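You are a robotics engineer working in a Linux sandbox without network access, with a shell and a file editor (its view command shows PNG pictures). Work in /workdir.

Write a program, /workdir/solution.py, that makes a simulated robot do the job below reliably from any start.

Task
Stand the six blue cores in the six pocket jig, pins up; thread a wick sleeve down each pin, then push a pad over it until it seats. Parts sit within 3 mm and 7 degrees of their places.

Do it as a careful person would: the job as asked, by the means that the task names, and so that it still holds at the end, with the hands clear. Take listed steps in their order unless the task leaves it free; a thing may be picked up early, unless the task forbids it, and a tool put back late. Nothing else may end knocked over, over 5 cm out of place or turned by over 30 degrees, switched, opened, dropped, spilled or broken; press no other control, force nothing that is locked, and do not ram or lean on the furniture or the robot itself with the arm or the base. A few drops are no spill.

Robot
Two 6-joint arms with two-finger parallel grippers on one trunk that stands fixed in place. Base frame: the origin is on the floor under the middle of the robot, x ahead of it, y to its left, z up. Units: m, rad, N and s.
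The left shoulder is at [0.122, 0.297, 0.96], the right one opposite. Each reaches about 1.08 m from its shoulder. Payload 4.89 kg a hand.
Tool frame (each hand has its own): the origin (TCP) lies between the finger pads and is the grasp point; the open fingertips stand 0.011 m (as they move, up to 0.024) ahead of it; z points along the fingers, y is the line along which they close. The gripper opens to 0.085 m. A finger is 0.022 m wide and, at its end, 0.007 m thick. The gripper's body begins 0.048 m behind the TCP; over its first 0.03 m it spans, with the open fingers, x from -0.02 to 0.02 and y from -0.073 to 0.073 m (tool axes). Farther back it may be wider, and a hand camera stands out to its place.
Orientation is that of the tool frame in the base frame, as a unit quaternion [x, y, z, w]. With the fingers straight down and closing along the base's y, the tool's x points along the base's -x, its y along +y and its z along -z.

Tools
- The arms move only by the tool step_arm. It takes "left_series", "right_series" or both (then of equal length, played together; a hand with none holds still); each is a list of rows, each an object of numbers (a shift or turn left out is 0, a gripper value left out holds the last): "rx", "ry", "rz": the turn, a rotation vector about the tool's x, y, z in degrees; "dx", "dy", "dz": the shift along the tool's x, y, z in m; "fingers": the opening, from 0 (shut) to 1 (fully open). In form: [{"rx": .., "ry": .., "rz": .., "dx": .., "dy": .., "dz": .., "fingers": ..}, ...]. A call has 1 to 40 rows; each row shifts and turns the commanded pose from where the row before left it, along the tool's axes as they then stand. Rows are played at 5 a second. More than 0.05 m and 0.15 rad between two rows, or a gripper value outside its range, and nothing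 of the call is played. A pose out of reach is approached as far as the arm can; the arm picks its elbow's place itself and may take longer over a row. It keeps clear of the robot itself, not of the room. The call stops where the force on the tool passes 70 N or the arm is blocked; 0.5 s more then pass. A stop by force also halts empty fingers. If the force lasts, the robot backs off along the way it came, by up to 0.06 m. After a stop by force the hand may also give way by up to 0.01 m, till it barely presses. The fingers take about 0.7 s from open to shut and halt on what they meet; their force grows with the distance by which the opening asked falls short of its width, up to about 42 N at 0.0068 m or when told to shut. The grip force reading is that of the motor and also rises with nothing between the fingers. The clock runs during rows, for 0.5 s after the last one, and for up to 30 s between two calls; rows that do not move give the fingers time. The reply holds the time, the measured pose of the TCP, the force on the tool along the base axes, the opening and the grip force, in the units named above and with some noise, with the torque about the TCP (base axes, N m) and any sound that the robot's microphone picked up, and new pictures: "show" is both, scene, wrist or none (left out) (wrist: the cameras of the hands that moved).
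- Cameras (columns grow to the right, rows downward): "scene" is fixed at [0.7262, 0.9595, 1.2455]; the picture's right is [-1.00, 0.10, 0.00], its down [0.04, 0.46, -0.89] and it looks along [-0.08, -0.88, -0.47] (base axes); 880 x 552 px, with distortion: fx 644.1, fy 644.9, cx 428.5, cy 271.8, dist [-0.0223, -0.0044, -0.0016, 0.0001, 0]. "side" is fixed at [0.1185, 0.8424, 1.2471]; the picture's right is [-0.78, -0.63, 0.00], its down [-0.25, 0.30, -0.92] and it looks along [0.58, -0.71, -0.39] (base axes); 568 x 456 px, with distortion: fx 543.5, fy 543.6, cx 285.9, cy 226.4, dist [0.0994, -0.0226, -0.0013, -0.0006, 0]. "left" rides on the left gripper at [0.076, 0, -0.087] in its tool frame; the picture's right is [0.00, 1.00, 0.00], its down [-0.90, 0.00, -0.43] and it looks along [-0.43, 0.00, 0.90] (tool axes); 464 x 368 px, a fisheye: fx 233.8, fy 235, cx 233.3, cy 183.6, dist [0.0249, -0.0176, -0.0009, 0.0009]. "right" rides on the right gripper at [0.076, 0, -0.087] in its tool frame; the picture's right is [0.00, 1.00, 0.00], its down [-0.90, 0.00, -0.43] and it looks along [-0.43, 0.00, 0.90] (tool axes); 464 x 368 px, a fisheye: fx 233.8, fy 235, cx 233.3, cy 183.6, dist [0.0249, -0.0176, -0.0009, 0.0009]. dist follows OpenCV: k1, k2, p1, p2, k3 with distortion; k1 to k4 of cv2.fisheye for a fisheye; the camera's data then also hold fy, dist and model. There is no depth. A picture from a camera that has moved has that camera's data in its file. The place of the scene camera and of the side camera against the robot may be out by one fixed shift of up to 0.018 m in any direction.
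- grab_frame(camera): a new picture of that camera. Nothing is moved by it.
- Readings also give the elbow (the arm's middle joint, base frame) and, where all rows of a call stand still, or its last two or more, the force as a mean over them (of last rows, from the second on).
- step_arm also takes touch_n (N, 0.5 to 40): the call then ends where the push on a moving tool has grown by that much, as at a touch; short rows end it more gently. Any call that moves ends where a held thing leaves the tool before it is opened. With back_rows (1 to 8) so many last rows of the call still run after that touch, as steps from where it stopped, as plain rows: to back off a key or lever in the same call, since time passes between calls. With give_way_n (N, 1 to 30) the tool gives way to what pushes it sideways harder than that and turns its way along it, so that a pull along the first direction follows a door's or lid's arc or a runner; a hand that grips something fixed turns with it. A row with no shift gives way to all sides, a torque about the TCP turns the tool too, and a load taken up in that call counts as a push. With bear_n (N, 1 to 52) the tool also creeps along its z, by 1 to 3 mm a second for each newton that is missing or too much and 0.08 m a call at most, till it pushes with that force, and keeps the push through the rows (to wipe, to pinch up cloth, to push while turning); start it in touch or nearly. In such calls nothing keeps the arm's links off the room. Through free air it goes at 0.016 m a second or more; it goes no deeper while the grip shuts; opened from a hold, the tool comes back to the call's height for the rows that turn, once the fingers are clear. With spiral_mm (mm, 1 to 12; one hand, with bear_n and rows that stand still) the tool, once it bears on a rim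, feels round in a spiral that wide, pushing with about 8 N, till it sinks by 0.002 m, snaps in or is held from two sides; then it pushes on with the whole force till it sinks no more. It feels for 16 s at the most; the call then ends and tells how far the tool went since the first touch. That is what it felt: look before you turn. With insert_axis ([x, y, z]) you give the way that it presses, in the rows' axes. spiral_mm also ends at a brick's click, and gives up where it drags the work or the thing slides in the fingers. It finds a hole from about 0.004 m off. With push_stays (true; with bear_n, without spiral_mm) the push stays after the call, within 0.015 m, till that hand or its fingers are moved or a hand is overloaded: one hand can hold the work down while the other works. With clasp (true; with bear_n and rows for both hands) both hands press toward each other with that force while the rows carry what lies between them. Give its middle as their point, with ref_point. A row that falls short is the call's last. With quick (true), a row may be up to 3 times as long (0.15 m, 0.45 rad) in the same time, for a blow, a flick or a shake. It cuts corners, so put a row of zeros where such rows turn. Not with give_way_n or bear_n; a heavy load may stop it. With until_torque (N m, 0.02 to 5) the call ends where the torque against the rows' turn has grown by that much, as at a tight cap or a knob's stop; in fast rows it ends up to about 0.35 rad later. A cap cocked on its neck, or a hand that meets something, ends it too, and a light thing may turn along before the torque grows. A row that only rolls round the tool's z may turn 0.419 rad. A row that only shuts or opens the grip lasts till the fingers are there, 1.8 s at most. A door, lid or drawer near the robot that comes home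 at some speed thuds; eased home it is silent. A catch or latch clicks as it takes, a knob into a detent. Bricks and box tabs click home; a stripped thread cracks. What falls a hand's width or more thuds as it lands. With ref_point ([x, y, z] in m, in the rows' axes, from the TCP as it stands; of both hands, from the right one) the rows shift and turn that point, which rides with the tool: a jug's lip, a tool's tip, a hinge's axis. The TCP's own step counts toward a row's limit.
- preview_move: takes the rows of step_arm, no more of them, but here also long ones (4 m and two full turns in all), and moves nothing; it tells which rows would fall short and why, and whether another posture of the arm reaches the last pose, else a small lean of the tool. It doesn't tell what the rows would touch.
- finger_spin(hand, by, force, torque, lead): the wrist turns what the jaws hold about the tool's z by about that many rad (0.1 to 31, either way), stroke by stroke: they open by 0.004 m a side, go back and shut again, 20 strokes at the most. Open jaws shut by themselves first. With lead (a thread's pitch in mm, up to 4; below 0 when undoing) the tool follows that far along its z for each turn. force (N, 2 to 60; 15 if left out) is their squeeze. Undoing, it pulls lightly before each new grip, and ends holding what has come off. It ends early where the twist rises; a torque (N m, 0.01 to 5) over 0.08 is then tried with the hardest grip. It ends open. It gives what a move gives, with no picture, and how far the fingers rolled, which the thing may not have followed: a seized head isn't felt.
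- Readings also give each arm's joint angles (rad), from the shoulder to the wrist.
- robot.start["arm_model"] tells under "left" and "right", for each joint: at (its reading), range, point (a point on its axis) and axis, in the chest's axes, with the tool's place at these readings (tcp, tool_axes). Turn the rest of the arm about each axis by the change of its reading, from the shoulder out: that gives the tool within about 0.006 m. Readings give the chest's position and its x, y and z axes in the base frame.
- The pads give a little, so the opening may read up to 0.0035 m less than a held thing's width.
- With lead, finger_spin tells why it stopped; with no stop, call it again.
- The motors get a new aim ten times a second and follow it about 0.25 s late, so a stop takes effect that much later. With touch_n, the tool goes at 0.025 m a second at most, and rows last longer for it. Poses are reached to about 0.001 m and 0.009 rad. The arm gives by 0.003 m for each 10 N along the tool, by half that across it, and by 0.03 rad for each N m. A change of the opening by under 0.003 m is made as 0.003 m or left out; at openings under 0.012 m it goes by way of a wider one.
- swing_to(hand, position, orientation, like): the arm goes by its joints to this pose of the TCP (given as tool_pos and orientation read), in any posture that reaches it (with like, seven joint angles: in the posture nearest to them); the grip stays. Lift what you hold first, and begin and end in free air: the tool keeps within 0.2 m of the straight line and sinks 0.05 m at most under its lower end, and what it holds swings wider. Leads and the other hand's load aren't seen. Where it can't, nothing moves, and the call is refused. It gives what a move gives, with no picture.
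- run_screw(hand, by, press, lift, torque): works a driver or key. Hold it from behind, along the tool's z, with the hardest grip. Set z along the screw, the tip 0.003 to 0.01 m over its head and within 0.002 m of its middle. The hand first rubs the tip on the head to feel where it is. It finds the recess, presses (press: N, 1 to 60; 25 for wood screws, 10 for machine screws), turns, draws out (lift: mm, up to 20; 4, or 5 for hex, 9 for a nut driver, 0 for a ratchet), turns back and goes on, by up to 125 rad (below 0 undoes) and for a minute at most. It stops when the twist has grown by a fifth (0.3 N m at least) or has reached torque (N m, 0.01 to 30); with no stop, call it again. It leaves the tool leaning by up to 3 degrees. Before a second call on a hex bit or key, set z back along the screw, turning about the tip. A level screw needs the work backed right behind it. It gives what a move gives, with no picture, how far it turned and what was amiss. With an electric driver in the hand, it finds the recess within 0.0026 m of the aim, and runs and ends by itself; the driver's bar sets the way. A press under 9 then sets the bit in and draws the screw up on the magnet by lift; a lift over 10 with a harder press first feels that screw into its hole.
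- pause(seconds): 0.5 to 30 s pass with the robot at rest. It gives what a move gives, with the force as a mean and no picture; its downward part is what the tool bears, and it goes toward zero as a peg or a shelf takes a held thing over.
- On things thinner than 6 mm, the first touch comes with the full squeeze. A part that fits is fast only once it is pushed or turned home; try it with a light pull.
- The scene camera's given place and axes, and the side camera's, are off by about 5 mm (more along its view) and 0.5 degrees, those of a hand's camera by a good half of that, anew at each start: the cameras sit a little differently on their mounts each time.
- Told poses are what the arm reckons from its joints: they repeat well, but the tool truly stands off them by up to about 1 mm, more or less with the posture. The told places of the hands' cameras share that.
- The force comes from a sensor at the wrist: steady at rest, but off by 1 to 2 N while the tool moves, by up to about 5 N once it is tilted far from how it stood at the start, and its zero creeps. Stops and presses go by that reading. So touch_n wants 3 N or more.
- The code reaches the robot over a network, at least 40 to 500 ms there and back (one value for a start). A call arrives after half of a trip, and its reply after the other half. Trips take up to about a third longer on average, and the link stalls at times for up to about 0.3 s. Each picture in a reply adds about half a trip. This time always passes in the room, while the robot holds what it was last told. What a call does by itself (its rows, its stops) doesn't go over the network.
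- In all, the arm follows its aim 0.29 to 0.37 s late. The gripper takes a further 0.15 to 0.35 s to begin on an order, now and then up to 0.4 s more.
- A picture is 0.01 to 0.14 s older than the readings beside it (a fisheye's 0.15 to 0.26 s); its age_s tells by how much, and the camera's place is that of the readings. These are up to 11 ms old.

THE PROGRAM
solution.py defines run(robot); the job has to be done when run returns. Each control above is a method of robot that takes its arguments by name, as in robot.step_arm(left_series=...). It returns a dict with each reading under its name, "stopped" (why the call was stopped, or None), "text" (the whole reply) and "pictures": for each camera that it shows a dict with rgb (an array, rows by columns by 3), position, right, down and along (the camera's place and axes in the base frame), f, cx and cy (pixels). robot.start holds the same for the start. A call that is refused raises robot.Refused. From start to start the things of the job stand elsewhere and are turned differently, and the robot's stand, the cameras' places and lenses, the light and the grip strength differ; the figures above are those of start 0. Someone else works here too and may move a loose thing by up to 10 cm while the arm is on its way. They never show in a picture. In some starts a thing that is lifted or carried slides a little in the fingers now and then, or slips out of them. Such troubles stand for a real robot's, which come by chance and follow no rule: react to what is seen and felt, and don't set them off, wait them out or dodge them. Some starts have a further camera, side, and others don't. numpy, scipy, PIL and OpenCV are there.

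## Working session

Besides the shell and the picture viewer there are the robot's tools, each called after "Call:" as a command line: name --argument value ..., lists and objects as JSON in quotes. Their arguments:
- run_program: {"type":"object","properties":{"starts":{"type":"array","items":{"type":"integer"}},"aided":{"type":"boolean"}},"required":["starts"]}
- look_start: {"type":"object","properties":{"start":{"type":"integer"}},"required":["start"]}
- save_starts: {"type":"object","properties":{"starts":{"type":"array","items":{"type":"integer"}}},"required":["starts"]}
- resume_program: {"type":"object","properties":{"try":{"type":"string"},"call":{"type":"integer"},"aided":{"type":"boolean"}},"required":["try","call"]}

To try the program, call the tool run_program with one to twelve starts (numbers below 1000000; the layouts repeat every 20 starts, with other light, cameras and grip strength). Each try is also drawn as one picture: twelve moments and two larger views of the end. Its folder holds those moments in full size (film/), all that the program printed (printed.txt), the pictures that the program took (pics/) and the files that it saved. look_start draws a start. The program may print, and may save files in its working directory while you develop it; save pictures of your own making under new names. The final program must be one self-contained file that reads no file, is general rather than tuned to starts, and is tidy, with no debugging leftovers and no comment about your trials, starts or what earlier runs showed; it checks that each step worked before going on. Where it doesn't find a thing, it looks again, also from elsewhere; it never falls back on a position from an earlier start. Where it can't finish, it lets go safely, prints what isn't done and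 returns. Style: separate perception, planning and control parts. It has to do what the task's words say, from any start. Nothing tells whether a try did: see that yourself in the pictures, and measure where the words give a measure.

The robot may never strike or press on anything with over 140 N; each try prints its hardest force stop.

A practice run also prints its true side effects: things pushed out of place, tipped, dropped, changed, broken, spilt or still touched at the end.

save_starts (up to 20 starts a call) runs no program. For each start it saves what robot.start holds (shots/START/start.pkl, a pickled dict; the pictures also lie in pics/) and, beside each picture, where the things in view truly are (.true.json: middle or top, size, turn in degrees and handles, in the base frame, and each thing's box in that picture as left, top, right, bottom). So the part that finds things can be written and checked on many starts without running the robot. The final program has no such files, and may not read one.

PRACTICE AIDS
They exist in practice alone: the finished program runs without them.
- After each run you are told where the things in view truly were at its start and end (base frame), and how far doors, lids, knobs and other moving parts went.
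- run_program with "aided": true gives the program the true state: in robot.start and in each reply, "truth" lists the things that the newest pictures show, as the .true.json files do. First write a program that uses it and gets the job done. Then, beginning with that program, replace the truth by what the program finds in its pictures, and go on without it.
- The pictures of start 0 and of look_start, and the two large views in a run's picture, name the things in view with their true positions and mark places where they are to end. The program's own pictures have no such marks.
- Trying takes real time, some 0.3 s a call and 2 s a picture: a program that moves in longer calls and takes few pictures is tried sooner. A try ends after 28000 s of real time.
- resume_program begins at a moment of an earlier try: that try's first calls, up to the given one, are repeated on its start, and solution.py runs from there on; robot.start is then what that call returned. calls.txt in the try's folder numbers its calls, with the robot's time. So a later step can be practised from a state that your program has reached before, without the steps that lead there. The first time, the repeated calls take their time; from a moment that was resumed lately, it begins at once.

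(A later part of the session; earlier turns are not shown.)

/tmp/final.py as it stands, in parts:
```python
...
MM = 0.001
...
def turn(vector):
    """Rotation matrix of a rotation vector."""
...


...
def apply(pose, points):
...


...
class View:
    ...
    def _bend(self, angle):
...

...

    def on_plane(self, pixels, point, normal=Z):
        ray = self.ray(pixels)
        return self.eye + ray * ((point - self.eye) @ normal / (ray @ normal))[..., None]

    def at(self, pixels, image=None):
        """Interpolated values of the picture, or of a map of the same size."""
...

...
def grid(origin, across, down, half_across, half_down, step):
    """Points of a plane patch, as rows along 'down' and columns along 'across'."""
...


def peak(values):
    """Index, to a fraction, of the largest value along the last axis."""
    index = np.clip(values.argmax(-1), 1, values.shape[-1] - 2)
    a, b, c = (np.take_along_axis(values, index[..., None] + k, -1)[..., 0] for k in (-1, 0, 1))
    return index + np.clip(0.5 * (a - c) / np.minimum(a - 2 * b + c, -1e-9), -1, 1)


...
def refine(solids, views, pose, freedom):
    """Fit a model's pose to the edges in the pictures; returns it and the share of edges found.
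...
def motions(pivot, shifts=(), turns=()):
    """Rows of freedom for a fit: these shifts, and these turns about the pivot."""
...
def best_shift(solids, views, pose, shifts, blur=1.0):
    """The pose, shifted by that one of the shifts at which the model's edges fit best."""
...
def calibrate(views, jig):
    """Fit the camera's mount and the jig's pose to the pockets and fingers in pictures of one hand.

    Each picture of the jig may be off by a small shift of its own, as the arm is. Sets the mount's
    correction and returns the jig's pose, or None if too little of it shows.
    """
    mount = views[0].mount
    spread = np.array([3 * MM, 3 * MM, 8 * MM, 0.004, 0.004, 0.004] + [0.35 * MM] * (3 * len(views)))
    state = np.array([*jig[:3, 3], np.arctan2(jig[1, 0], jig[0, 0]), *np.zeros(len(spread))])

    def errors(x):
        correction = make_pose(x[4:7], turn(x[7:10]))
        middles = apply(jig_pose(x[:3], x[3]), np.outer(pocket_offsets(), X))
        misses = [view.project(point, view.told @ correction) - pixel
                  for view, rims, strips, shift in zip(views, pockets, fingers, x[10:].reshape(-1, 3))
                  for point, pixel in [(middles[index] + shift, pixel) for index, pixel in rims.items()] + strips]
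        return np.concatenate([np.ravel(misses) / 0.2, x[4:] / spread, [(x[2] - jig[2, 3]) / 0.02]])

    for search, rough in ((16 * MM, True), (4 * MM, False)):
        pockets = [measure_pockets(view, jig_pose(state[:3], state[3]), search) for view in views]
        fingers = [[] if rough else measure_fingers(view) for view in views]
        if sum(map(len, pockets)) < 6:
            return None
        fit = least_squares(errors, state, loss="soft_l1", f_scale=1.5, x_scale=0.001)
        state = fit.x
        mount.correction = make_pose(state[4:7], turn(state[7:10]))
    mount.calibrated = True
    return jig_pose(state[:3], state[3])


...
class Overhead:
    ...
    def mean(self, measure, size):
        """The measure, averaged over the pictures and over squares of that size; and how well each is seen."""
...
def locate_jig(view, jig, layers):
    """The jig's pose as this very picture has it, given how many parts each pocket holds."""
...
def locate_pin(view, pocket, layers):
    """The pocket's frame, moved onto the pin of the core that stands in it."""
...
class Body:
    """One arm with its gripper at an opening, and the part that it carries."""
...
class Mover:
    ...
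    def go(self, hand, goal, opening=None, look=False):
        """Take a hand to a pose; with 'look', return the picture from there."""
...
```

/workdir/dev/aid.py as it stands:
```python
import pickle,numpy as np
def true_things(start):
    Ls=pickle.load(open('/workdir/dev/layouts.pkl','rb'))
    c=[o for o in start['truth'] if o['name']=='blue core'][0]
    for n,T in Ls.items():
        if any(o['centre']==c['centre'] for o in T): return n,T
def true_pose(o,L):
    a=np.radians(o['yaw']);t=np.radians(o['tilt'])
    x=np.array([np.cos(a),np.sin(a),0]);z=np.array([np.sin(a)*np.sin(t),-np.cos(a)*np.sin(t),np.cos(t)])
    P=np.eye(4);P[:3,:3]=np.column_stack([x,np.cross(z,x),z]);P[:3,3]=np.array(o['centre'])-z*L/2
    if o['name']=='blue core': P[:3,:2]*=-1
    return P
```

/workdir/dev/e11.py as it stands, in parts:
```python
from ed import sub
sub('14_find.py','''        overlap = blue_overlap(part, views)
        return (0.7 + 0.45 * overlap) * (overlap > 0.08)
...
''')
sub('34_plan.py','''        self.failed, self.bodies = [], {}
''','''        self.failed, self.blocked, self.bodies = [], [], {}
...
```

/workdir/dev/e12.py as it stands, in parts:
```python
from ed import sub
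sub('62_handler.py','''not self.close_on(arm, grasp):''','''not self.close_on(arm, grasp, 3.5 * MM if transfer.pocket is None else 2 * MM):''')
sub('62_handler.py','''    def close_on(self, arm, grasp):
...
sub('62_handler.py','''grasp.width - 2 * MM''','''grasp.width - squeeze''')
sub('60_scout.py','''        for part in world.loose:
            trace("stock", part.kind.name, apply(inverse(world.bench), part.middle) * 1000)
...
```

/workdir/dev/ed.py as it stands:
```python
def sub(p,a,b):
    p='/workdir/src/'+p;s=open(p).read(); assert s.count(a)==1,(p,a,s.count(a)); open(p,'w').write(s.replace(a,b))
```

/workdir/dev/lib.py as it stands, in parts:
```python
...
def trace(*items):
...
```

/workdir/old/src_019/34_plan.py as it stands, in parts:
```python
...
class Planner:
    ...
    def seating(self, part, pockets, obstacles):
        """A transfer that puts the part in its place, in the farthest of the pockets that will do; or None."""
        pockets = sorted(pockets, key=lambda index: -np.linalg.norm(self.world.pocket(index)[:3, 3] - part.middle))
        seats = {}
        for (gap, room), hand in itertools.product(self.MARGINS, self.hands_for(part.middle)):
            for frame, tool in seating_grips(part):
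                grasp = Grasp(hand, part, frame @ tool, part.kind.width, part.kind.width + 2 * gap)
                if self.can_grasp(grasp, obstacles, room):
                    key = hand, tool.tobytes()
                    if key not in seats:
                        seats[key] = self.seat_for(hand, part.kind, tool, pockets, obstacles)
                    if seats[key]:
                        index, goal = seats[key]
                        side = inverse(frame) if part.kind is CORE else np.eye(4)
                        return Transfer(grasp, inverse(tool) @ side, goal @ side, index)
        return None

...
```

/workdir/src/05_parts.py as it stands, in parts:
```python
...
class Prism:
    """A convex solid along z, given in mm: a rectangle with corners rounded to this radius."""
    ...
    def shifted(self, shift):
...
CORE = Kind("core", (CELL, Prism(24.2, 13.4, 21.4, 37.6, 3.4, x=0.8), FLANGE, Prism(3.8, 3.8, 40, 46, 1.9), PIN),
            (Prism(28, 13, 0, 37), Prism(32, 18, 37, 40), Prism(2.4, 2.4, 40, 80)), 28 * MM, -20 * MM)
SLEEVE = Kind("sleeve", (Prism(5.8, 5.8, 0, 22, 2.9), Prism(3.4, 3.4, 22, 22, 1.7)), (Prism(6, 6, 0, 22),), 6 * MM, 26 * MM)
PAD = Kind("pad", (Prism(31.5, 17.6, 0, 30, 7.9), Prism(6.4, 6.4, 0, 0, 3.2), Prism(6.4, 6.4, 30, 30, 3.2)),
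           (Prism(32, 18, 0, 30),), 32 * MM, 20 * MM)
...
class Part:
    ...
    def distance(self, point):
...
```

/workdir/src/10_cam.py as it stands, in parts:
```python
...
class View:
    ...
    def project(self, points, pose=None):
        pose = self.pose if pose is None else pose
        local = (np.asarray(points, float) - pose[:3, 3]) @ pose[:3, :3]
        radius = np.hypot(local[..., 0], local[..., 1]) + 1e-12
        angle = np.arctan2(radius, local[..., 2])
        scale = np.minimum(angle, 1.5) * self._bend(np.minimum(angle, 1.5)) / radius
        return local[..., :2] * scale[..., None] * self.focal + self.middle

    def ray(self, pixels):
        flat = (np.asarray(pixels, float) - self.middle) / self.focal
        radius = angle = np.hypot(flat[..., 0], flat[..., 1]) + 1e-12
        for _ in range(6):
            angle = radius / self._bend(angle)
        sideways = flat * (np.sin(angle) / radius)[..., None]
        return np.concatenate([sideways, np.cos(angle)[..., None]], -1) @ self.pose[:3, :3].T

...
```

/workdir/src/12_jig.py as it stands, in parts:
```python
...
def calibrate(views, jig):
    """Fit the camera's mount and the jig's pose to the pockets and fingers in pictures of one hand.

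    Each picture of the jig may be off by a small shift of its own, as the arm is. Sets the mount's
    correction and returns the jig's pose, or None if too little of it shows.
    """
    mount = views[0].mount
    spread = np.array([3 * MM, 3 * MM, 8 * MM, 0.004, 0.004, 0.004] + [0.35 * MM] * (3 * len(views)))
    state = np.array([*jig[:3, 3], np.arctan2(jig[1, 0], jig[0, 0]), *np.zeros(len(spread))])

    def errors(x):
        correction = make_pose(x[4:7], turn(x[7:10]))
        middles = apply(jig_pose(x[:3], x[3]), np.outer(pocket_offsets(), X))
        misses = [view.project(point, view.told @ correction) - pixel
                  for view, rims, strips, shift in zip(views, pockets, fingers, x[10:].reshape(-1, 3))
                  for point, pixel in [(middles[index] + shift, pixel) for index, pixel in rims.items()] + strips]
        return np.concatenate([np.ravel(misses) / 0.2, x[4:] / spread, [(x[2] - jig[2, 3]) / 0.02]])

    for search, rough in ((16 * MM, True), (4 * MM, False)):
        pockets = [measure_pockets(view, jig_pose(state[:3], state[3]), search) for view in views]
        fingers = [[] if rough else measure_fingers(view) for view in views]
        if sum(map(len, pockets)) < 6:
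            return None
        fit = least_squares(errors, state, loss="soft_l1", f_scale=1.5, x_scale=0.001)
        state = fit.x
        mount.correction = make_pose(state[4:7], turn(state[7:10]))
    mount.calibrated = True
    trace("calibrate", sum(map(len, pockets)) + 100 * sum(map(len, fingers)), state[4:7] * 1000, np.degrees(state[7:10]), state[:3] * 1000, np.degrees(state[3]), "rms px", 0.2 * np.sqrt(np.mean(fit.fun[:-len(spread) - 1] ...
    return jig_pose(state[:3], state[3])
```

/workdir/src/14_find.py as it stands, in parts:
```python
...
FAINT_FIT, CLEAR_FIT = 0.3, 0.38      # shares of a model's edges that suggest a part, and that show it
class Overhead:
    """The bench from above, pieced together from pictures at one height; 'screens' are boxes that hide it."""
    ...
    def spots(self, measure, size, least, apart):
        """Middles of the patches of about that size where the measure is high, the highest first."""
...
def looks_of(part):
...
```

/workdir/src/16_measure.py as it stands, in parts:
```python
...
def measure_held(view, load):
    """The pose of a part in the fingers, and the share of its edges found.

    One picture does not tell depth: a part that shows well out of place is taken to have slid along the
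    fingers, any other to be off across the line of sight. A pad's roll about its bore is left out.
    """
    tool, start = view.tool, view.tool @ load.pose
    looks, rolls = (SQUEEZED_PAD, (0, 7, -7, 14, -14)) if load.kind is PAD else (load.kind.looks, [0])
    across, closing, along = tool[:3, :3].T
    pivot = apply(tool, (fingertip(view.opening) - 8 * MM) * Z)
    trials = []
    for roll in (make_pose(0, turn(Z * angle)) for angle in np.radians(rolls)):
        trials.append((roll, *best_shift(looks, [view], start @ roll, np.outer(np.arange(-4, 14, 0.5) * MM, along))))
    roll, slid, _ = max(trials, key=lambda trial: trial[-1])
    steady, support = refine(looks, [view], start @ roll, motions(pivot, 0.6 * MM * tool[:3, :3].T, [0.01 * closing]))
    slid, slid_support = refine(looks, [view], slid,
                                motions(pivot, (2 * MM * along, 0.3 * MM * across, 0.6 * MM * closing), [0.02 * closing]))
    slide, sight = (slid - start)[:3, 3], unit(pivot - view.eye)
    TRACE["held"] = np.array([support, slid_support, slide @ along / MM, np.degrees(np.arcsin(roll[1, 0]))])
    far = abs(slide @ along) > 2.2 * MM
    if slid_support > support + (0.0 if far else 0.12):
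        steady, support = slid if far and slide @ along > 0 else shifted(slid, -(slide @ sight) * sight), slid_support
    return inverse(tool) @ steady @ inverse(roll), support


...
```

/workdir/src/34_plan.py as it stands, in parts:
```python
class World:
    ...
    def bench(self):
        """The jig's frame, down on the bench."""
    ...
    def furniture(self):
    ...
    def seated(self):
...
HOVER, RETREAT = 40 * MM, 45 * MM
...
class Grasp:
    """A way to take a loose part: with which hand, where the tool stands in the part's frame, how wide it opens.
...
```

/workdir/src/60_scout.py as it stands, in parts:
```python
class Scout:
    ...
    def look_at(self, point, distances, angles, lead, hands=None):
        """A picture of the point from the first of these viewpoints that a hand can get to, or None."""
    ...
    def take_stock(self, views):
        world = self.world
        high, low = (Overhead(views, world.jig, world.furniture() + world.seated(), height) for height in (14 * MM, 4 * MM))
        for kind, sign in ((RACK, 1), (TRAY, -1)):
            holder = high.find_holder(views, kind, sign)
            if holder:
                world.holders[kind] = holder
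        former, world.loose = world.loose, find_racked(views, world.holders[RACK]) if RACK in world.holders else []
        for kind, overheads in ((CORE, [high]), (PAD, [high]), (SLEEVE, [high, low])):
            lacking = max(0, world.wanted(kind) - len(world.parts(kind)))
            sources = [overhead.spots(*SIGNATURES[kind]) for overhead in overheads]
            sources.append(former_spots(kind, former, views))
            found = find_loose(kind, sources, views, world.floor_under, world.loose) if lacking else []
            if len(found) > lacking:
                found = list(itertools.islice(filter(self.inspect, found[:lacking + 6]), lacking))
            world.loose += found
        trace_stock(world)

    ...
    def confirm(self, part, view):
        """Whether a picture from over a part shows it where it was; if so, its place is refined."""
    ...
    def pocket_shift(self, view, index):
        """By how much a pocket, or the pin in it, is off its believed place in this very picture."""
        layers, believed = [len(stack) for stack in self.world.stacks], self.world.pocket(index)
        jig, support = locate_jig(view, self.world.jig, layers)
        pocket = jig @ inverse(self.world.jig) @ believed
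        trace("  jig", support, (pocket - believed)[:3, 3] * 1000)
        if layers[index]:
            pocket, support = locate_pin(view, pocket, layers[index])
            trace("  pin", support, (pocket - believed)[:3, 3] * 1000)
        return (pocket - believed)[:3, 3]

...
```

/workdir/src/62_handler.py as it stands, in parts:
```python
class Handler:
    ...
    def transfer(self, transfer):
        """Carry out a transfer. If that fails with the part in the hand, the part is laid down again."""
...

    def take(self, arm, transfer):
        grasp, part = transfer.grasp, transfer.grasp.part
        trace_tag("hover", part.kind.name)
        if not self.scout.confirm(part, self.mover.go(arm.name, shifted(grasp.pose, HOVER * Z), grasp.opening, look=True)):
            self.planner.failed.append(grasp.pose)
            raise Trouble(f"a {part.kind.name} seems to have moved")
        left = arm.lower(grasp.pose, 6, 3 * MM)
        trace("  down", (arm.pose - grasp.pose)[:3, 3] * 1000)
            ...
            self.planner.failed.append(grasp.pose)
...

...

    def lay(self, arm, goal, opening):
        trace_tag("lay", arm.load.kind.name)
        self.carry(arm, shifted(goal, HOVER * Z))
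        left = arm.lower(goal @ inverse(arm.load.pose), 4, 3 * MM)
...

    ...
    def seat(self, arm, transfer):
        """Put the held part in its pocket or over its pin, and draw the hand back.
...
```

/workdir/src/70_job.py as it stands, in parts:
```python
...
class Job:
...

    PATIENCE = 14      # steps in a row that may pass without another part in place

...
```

```bash
cd /workdir/dev; cat > /tmp/e.py <<'E'
from ed import sub
sub('10_cam.py','''    def on_plane(self, pixels, point, normal=Z):
        ray = self.ray(pixels)
        return self.eye + ray * ((point - self.eye) @ normal / (ray @ normal))[..., None]

''','')
s=open('/workdir/src/10_cam.py').read();i=s.index('def peak(');open('/workdir/src/10_cam.py','w').write(s[:i].rstrip('\n')+'\n')
sub('60_scout.py','''        jig, support = locate_jig(view, self.world.jig, layers)
''','''        jig, _ = locate_jig(view, self.world.jig, layers)
''')
sub('60_scout.py','trace("  jig", support,','trace("  jig", _,')
sub('60_scout.py','pocket, support = locate_pin(','pocket, _ = locate_pin(')
sub('60_scout.py','trace("  pin", support,','trace("  pin", _,')
sub('12_jig.py','''        fit = least_squares(errors, state, loss="soft_l1", f_scale=1.5, x_scale=0.001)
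        state = fit.x
''','''        state = least_squares(errors, state, loss="soft_l1", f_scale=1.5, x_scale=0.001).x
''')
sub('12_jig.py','"rms px", 0.2 * np.sqrt(np.mean(fit.fun[:-len(spread) - 1] ** 2)), ','')
E
PYTHONPATH=. python3 /tmp/e.py; grep -n "\.ray(\|_bend\|WORKSPACE\|POCKET_BLOCK" ../src/*.py | cut -c1-120; python3 final.py /tmp/final.py; awk 'length>120{print FILENAME": "FNR": "$0}' /tmp/final.py | cut -d' ' -f2-
```

```text
../src/05_parts.py:93:WORKSPACE = ((0.40, -0.55), (1.15, 0.68))
../src/05_parts.py:96:POCKET_BLOCK = np.array([41.5, 28.0]) * MM
../src/10_cam.py:32:    def _bend(self, angle):
../src/10_cam.py:40:        scale = np.minimum(angle, 1.5) * self._bend(np.minimum(angle, 1.5)) / radius
../src/10_cam.py:47:            angle = radius / self._bend(angle)
../src/12_jig.py:20:    low, high = np.array(WORKSPACE)
../src/12_jig.py:31:        template = (row * (within(POCKET_BLOCK) - 2.0 * within(POCKET_HOLE))).astype(np.float32)
defined once only: ['ray']
lines 2097 long 22 129
139: SLEEVE = Kind("sleeve", (Prism(5.8, 5.8, 0, 22, 2.9), Prism(3.4, 3.4, 22, 22, 1.7)), (Prism(6, 6, 0, 22),), 6 * MM, 26 * MM)
377:     offsets = steps[1:-1] + (steps[1] - steps[0]) * 0.5 * (before - after) / np.minimum(before - 2 * here + after, -1e-9)
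559: FLAT_ATTITUDES = {CORE: [(86, 0), (86, 180), (86, 90), (86, -90), (0, 0)], SLEEVE: [(90, 0), (0, 0)], PAD: [(90, 0), (0, 0)]}
689:         patches = line[1:-1], line[1:-1] + side, line[1:-1] - side, line[0] - beyond + spread, line[-1] + beyond + spread
758:     pose, _ = best_shift(looks_of(part), [view], part.pose, grid(0, right, down, 2.5 * MM, 2.5 * MM, MM / 2).reshape(-1, 3))
808:         if (support > FAINT_FIT or kind is CORE) and all(other.distance(part.middle) > 2 * MM for other in [*known, *found]):
817:     shown = [(POCKET.looks[:1], 0.0), (CORE.looks[1:], CORE.seat), (SLEEVE.looks[:1], SLEEVE.seat), (PAD.looks[:1], PAD.seat)]
849:                                 motions(pivot, (2 * MM * along, 0.3 * MM * across, 0.6 * MM * closing), [0.02 * closing]))
861:     trials = [best_shift(looks, views, pocket @ make_pose(kind.seat * Z, turn(Z * np.radians(yaw))), shifts) for yaw in yaws]
1287:     """Grips that only serve to lay a part elsewhere, the steepest first: the tool in the part's frame, and the width."""
1300:         for swing, height, lean, camera_high in itertools.product((0, 20, -20), (59, 70), (90, 75, 105, 60, 120), (False, True)):
1375:             grasp, key = Grasp(hand, part, frame @ tool, part.kind.width, part.kind.width + 2 * gap), (hand, tool.tobytes())
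1400:             if room[index] > 0.035 and all(np.linalg.norm(spots[index] - spot) > 0.05 for spot in chosen + self.blocked):
1446:         """A hand and its poses, with the fingertips round a pocket's pin at that height, for one of the sets of yaws."""
1607:         body = Body(arm.kinematics, min(arm.opening, arm.opening if opening is None else opening), arm.load, reserve=0.3)
1698:         high, low = (Overhead(views, world.jig, world.furniture() + world.seated(), height) for height in (14 * MM, 4 * MM))
1716:         for other in {part, *(other for other in self.world.loose if np.linalg.norm(other.middle - part.middle) < 0.065)}:
1746:             view = self.look_at(apply(pocket, 30 * MM * Z), (0.12, 0.15, 0.18), [(yaw, -48), (yaw, -40), (yaw, -30)], 0.3)
1766:             view = self.look_at(apply(pad.pose, PAD.length * Z), (0.14, 0.16, 0.19), [(yaw, -20), (yaw, -10), (yaw, -30)], 0.25)
1805:         if not self.scout.confirm(part, self.mover.go(arm.name, shifted(grasp.pose, HOVER * Z), grasp.opening, look=True)):
1816:         arm.load = Part(part.kind, shifted(transfer.held, (grasp.pose - arm.pose)[:3, 3] @ arm.pose[:3, :3] * [1, 0, 1]))
1978:         """Push a core or pad home with the fingertips on either side of the pin; returns whether it stopped at its seat."""
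```

```bash
cd /workdir/dev; cat > /tmp/e.py <<'E'
from ed import sub
sub('10_cam.py','''    def _bend(self, angle):
        return np.polyval([*self.distortion[::-1], 1.0], angle ** 2)

''','')
sub('10_cam.py','''        angle = np.arctan2(radius, local[..., 2])
        scale = np.minimum(angle, 1.5) * self._bend(np.minimum(angle, 1.5)) / radius
''','''        angle = np.minimum(np.arctan2(radius, local[..., 2]), 1.5)
        scale = angle * np.polyval([*self.distortion[::-1], 1.0], angle ** 2) / radius
''')
s=open('/workdir/src/10_cam.py').read();i=s.index('    def ray(');j=s.index('    def at(');open('/workdir/src/10_cam.py','w').write(s[:i]+s[j:])
sub('05_parts.py','''Prism(3.4, 3.4, 22, 22, 1.7)), (Prism(6, 6, 0, 22),), 6 * MM, 26 * MM)''','''Prism(3.4, 3.4, 22, 22, 1.7)),
              (Prism(6, 6, 0, 22),), 6 * MM, 26 * MM)''')
sub('11_fit.py','''    offsets = steps[1:-1] + (steps[1] - steps[0]) * 0.5 * (before - after) / np.minimum(before - 2 * here + after, -1e-9)
''','''    fraction = 0.5 * (before - after) / np.minimum(before - 2 * here + after, -1e-9)
    offsets = steps[1:-1] + (steps[1] - steps[0]) * fraction
''')
sub('14_find.py','''(86, -90), (0, 0)], SLEEVE: [(90, 0), (0, 0)], PAD''','''(86, -90), (0, 0)],
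                  SLEEVE: [(90, 0), (0, 0)], PAD''')
sub('14_find.py','''        patches = line[1:-1], line[1:-1] + side, line[1:-1] - side, line[0] - beyond + spread, line[-1] + beyond + spread
''','''        inner = line[1:-1]
        patches = inner, inner + side, inner - side, line[0] - beyond + spread, line[-1] + beyond + spread
''')
sub('14_find.py','''    pose, _ = best_shift(looks_of(part), [view], part.pose, grid(0, right, down, 2.5 * MM, 2.5 * MM, MM / 2).reshape(-1, 3))
''','''    shifts = grid(0, right, down, 2.5 * MM, 2.5 * MM, MM / 2).reshape(-1, 3)
    pose, _ = best_shift(looks_of(part), [view], part.pose, shifts)
''')
sub('14_find.py','''        if (support > FAINT_FIT or kind is CORE) and all(other.distance(part.middle) > 2 * MM for other in [*known, *found]):
''','''        new = all(other.distance(part.middle) > 2 * MM for other in [*known, *found])
        if new and (support > FAINT_FIT or kind is CORE):
''')
sub('16_measure.py','''(CORE.looks[1:], CORE.seat), (SLEEVE''','''(CORE.looks[1:], CORE.seat),
             (SLEEVE''')
sub('16_measure.py','''    slid, slid_support = refine(looks, [view], slid,
                                motions(pivot, (2 * MM * along, 0.3 * MM * across, 0.6 * MM * closing), [0.02 * closing]))
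''','''    sliding = motions(pivot, (2 * MM * along, 0.3 * MM * across, 0.6 * MM * closing), [0.02 * closing])
    slid, slid_support = refine(looks, [view], slid, sliding)
''')
sub('16_measure.py','''turn(Z * np.radians(yaw))), shifts) for yaw in yaws]''','''turn(Z * np.radians(yaw))), shifts)
              for yaw in yaws]''')
sub('34_plan.py','''the steepest first: the tool in the part's frame, and the width."""''','''the steepest first: the tool in its frame, and the width."""''')
sub('34_plan.py','''        for swing, height, lean, camera_high in itertools.product((0, 20, -20), (59, 70), (90, 75, 105, 60, 120), (False, True)):
''','''        swings, heights, leans = (0, 20, -20), (59, 70), (90, 75, 105, 60, 120)
        for swing, height, lean, camera_high in itertools.product(swings, heights, leans, (False, True)):
''')
sub('34_plan.py','''            grasp, key = Grasp(hand, part, frame @ tool, part.kind.width, part.kind.width + 2 * gap), (hand, tool.tobytes())
''','''            grasp = Grasp(hand, part, frame @ tool, part.kind.width, part.kind.width + 2 * gap)
            key = hand, tool.tobytes()
''')
sub('34_plan.py','''            if room[index] > 0.035 and all(np.linalg.norm(spots[index] - spot) > 0.05 for spot in chosen + self.blocked):
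''','''            apart = all(np.linalg.norm(spots[index] - spot) > 0.05 for spot in chosen + self.blocked)
            if apart and room[index] > 0.035:
''')
sub('34_plan.py','''"""A hand and its poses, with the fingertips round a pocket's pin at that height, for one of the sets of yaws."""''','''"""A hand and its poses for one of the sets of yaws, with the fingertips round a pin at that height."""''')
sub('50_arm.py','''        body = Body(arm.kinematics, min(arm.opening, arm.opening if opening is None else opening), arm.load, reserve=0.3)
''','''        opening = arm.opening if opening is None else min(arm.opening, opening)
        body = Body(arm.kinematics, opening, arm.load, reserve=0.3)
''')
sub('60_scout.py','''        world = self.world
        high, low = (Overhead(views, world.jig, world.furniture() + world.seated(), height) for height in (14 * MM, 4 * MM))
''','''        """Find the holders and the loose parts in these pictures; where too many seem to show, look closer."""
        world, screens = self.world, self.world.furniture() + self.world.seated()
        high, low = (Overhead(views, world.jig, screens, height) for height in (14 * MM, 4 * MM))
''')
sub('60_scout.py','''        for other in {part, *(other for other in self.world.loose if np.linalg.norm(other.middle - part.middle) < 0.065)}:
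''','''        neighbours = [other for other in self.world.loose if 0 < np.linalg.norm(other.middle - part.middle) < 0.065]
        for other in [part, *neighbours]:
''')
sub('60_scout.py','''            view = self.look_at(apply(pocket, 30 * MM * Z), (0.12, 0.15, 0.18), [(yaw, -48), (yaw, -40), (yaw, -30)], 0.3)
''','''            angles = [(yaw, -48), (yaw, -40), (yaw, -30)]
            view = self.look_at(apply(pocket, 30 * MM * Z), (0.12, 0.15, 0.18), angles, 0.3)
''')
sub('60_scout.py','''            view = self.look_at(apply(pad.pose, PAD.length * Z), (0.14, 0.16, 0.19), [(yaw, -20), (yaw, -10), (yaw, -30)], 0.25)
''','''            angles = [(yaw, -20), (yaw, -10), (yaw, -30)]
            view = self.look_at(apply(pad.pose, PAD.length * Z), (0.14, 0.16, 0.19), angles, 0.25)
''')
sub('62_handler.py','''        if not self.scout.confirm(part, self.mover.go(arm.name, shifted(grasp.pose, HOVER * Z), grasp.opening, look=True)):
''','''        view = self.mover.go(arm.name, shifted(grasp.pose, HOVER * Z), grasp.opening, look=True)
        if not self.scout.confirm(part, view):
''')
sub('62_handler.py','''        arm.load = Part(part.kind, shifted(transfer.held, (grasp.pose - arm.pose)[:3, 3] @ arm.pose[:3, :3] * [1, 0, 1]))
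''','''        off_aim = (grasp.pose - arm.pose)[:3, 3] @ arm.pose[:3, :3]
        arm.load = Part(part.kind, shifted(transfer.held, off_aim * (X + Z)))
''')
sub('62_handler.py','''"""Push a core or pad home with the fingertips on either side of the pin; returns whether it stopped at its seat."""''','''"""Push a core or pad home with a fingertip on either side of the pin; returns whether it reached its seat."""''')
sub('62_handler.py','''    def take(self, arm, transfer):
''','''    def take(self, arm, transfer):
        """Make sure that the part is still there, grip it and lift it."""
''')
sub('62_handler.py','''    def lay(self, arm, goal, opening):
''','''    def lay(self, arm, goal, opening):
        """Set the held part down on the bench."""
''')
sub('70_job.py','''    PATIENCE = 14 ''','''    PATIENCE = 18 ''')
E
PYTHONPATH=. python3 /tmp/e.py; python3 final.py /tmp/final.py; awk 'length>120{print FILENAME": "FNR": "$0}' /tmp/final.py | cut -d' ' -f2-; grep -n "#" /tmp/final.py | grep -v "# ==\|# --" | cut -c1-150; grep -n "^class\|^# [A-Z][a-z]*$\|^# The job" /tmp/final.py | cut -c1-60 | tr '\n' ';'
```

```text
defined once only: []
lines 2106 long 0 120
70:# Parts and fixtures. A part's frame has its origin at the foot, x along its width and
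71:# z along its pin or bore. The jig's frame lies amid the pockets' rims, with x along the
72:# row and y towards the robot. The sample's core has the same axes as the jig.
127:    width: float = 0.0     # between the jaws
128:    seat: float = 0.0      # height of its foot over the pocket's rim when it is in place
145:LIT_PAD_TOP = (Prism(32.7, 18.8, 30, 30, 8.5),)       # a bright face shows a little larger than it is
154:# The grey strip on the camera's side of an open finger, and its middle in the tool frame, less half the opening.
157:# In the base frame: the robot's trunk, and what is assumed of the bench until the jig is found.
167:# What stands on the bench, as ranges along the jig's x and y, and the height over the bench.
209:# Perception
212:FAINT_EDGE = 12.0      # grey levels a pixel at which an edge counts half
213:EDGE_SCATTER = 1.5     # pixels, allowing for errors that neighbouring edge points share
546:# How a part shows from above: its colour, the size of that patch, the colour's least share, the spacing.
549:# Pitch and roll, in degrees, of a part that rests on a floor, and of one that leans on something.
556:FAINT_FIT, CLEAR_FIT = 0.3, 0.38      # shares of a model's edges that suggest a part, and that show it
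762:        # One that stands in a hole of the rack has much the same edges as if it stood on top of it.
888:# Planning
1193:ENTRY_HEIGHT = {CORE: 14 * MM, SLEEVE: 74 * MM, PAD: 72 * MM}      # of a part's foot over the rim, before it goes down
1296:    if part.kind is CORE and not part.upright:      # the pin gives a hold however the core is rolled or hemmed in
1328:    # The gap at each open finger and the least room round the hand, from ample to tight.
1370:        # A pad creeps in its light hold, which only a camera over it sees; the others show best from under the tool.
1464:# Control
1630:    # Ways to look, each a list of alternatives: the tool's yaw and tilt in degrees.
1635:    # The spots of the bench that each hand looks over, in the jig's frame.
1782:    ENTERED = {CORE: -2 * MM, SLEEVE: 52 * MM, PAD: 56.5 * MM}      # a foot below this height has found its way in
1784:    PAST_FLANGE = 40 * MM      # an opening at which the fingers rise clear of a standing core
1785:    FELT = 0.35        # N of grip force
2005:# The job
2011:    PATIENCE = 18      # steps in a row that may pass without another part in place
75:class Prism:;122:class Kind:;186:class Part:;209:# Perception;216:class View:;306:class Mount:;559:class Overhead:;888:# Planning;891:class Kinematics:;1010:class Obstacles:;1024:class Body:;1122:class World:;1198:class Grasp:;1217:class Transfer:;1325:class Planner:;1464:# Control;1467:class Trouble(Exception):;1471:class Surprise(Trouble):;1479:class NoWay(Trouble):;1483:class Slip(Trouble):;1487:class Link:;1508:class Arm:;1590:class Mover:;1627:class Scout:;1778:class Handler:;2005:# The job;2008:class Job:;
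```

```bash
cd /workdir; ls; ls dev src; cat dev/build.py; cat dev/final.py; wc -l src/*.py
```

```text
dev
old
pics
runs
shots
solution.py
src
start0
dev:
__pycache__
aid.py
ba0.py
base.py
build.py
cache.py
cal_cache
cam.py
data.py
e1.py
e10.py
e11.py
e12.py
e2.py
e3.py
e4.py
e5.py
e6.py
e7.py
e8.py
e9.py
ed.py
exp_aided.py
exp_core.py
exp_drop.py
exp_dropjob.py
exp_head.py
exp_job.py
exp_pad.py
exp_pad2.py
exp_sleeve.py
exp_survey.py
exp_x.py
final.py
layouts.pkl
layouts.py
lib.py
lib_old.py
mk_worlds.py
mont.py
plot.py
stat_held.py
stat_pad.py
stat_slide.py
stat_slip.py
t_206.py
t_a.py
t_bin.py
t_blue.py
t_blue2.py
t_cal.py
t_col.py
t_confirm.py
t_core.py
t_dbg.py
t_dbg2.py
t_dbg3.py
t_dbg4.py
t_end.py
t_far.py
t_find.py
t_fing.py
t_fit.py
t_flip.py
t_flip2.py
t_held.py
t_held2.py
t_held3.py
t_hover.py
t_insp.py
t_insp2.py
t_lean.py
t_lost.py
t_lost2.py
t_lost3.py
t_lost4.py
t_lost5.py
t_nook.py
t_nook2.py
t_ov.py
t_plan.py
t_recov.py
t_shape.py
t_show.py
t_sl.py
t_stack.py
t_stack0.py
t_stack2.py
t_stack3.py
t_stack4.py
t_stand.py
t_tray.py
t_up.py
t_yaw.py

src:
00_head.py
01_trace.py
05_parts.py
10_cam.py
11_fit.py
12_jig.py
14_find.py
16_measure.py
30_kin.py
31_hand.py
32_world.py
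34_plan.py
50_arm.py
60_scout.py
62_handler.py
70_job.py
import glob,sys
parts=sorted(glob.glob('/workdir/src/*.py'))
txt=''.join(open(p).read() for p in parts)
import re
open('/workdir/dev/lib.py','w').write(txt)
if len(sys.argv)>1:
    txt+='\n\n'+open(sys.argv[1]).read()
open('/workdir/solution.py','w').write(txt)
import glob,re,sys,ast
parts=[p for p in sorted(glob.glob('/workdir/src/*.py')) if '01_trace' not in p]
chunks=[]
for p in parts:
    lines=[l for l in open(p).read().split('\n') if not re.match(r'\s*(trace(_\w+)?\(|TRACE\[)',l)]
    chunks.append('\n'.join(lines).strip('\n'))
txt='\n\n\n'.join(chunks)+'\n'
txt=re.sub(r'\n{4,}','\n\n\n',txt)
assert 'trace' not in txt.lower(),[l for l in txt.split('\n') if 'trace' in l.lower()]
tree=ast.parse(txt)
for f in ast.walk(tree):
    if isinstance(f,ast.FunctionDef):
        st={n.id for n in ast.walk(f) if isinstance(n,ast.Name) and isinstance(n.ctx,ast.Store)}|{a.arg for a in f.args.args}
        ld={n.id for n in ast.walk(f) if isinstance(n,ast.Name) and isinstance(n.ctx,ast.Load)}
        un=st-ld-{'_','self'}
        if un: print('unused in',f.name,un)
words=re.findall(r'\w+',txt)
from collections import Counter
C=Counter(words)
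names={n.name for n in ast.walk(tree) if isinstance(n,(ast.FunctionDef,ast.ClassDef))}|{n.id for s in ast.walk(tree) if isinstance(s,(ast.Module,ast.ClassDef)) for a in s.body if isinstance(a,ast.Assign) for n in ast.walk(a) if isinstance(n,ast.Name) and isinstance(n.ctx,ast.Store)}
print('defined once only:',[n for n in names if C[n]==1])
print('lines',txt.count('\n'),'long',[(i+1,len(l)) for i,l in enumerate(txt.split('\n')) if len(l)>120].__len__(),max(map(len,txt.split('\n'))))
open(sys.argv[1] if len(sys.argv)>1 else '/tmp/final.py','w').write(txt)
    67 src/00_head.py
    51 src/01_trace.py
   138 src/05_parts.py
   110 src/10_cam.py
   110 src/11_fit.py
    96 src/12_jig.py
   287 src/14_find.py
    81 src/16_measure.py
    86 src/30_kin.py
    36 src/31_hand.py
   111 src/32_world.py
   341 src/34_plan.py
   167 src/50_arm.py
   165 src/60_scout.py
   240 src/62_handler.py
   106 src/70_job.py
  2192 total
```

```bash
cd /workdir/dev; python3 build.py exp_job.py; cd ..; time timeout 550 python3 dev/t_plan.py 0 6 10 2>&1 | tail -60
```

```text
0 0.84 early[-196.   13.]:('r', 32, array([0., 0., 0.]), array([ 0., -0., -1.]), np.float64(5.0), array([-290.,   70.])) | lU[11  7]-149:45 l0:45 lU[11  7]-149:45h! l1:45 lU[11  7]-149:45 l2:45 lU[11  7]-149:45h l3:45 lU[11  7]-149:45! l4:35 lU[11  7]-119:45h! l5:35 | l5:0 l4:0 l0:0 l3:0 l1:0 l2:0 | r4:45h r3:45h r2:45h r1:45h r0:45h rS:90 l5:45  10s
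6 0.89 | lU[17 13]-149:45h! l0:45 lU[35 13]-149:45 l1:45 lU[35 13]-149:45!! l2:45 lS:90h lU[17 13]-180:35h l3:45 lS:90h lU[33 13]-180:40h l4:45 lS:90 lU[35 13]-180:40h l5:45 | l5:0 l4:0 r0:10 l3:0 r1:10 l2:10 | l0:45h l1:45h r5:45h r4:45h r3:45h r2:45h  12s
10 0.79 early[ 64. -74.]:('l', 32, array([0., 0., 0.]), array([ 0., -0., -1.]), np.float64(5.0), array([170., 110.])) | lU[27 13]0:55 l0:45h lU[27 13]-180:45h! l1:45 lU[27 13]-119:50 l2:45 lU[27 13]-180:45h l3:45 lU[27 13]-149:45! l4:45 lS:70 r5:45 | l5:0 l0:0 r3:0 l1:0 r2:0 l4:0 | l0:50h! r5:45h l1:45h r4:45h r3:45h r2:45h  11s
real	0m34.629s
user	0m34.058s
sys	0m0.162s
```

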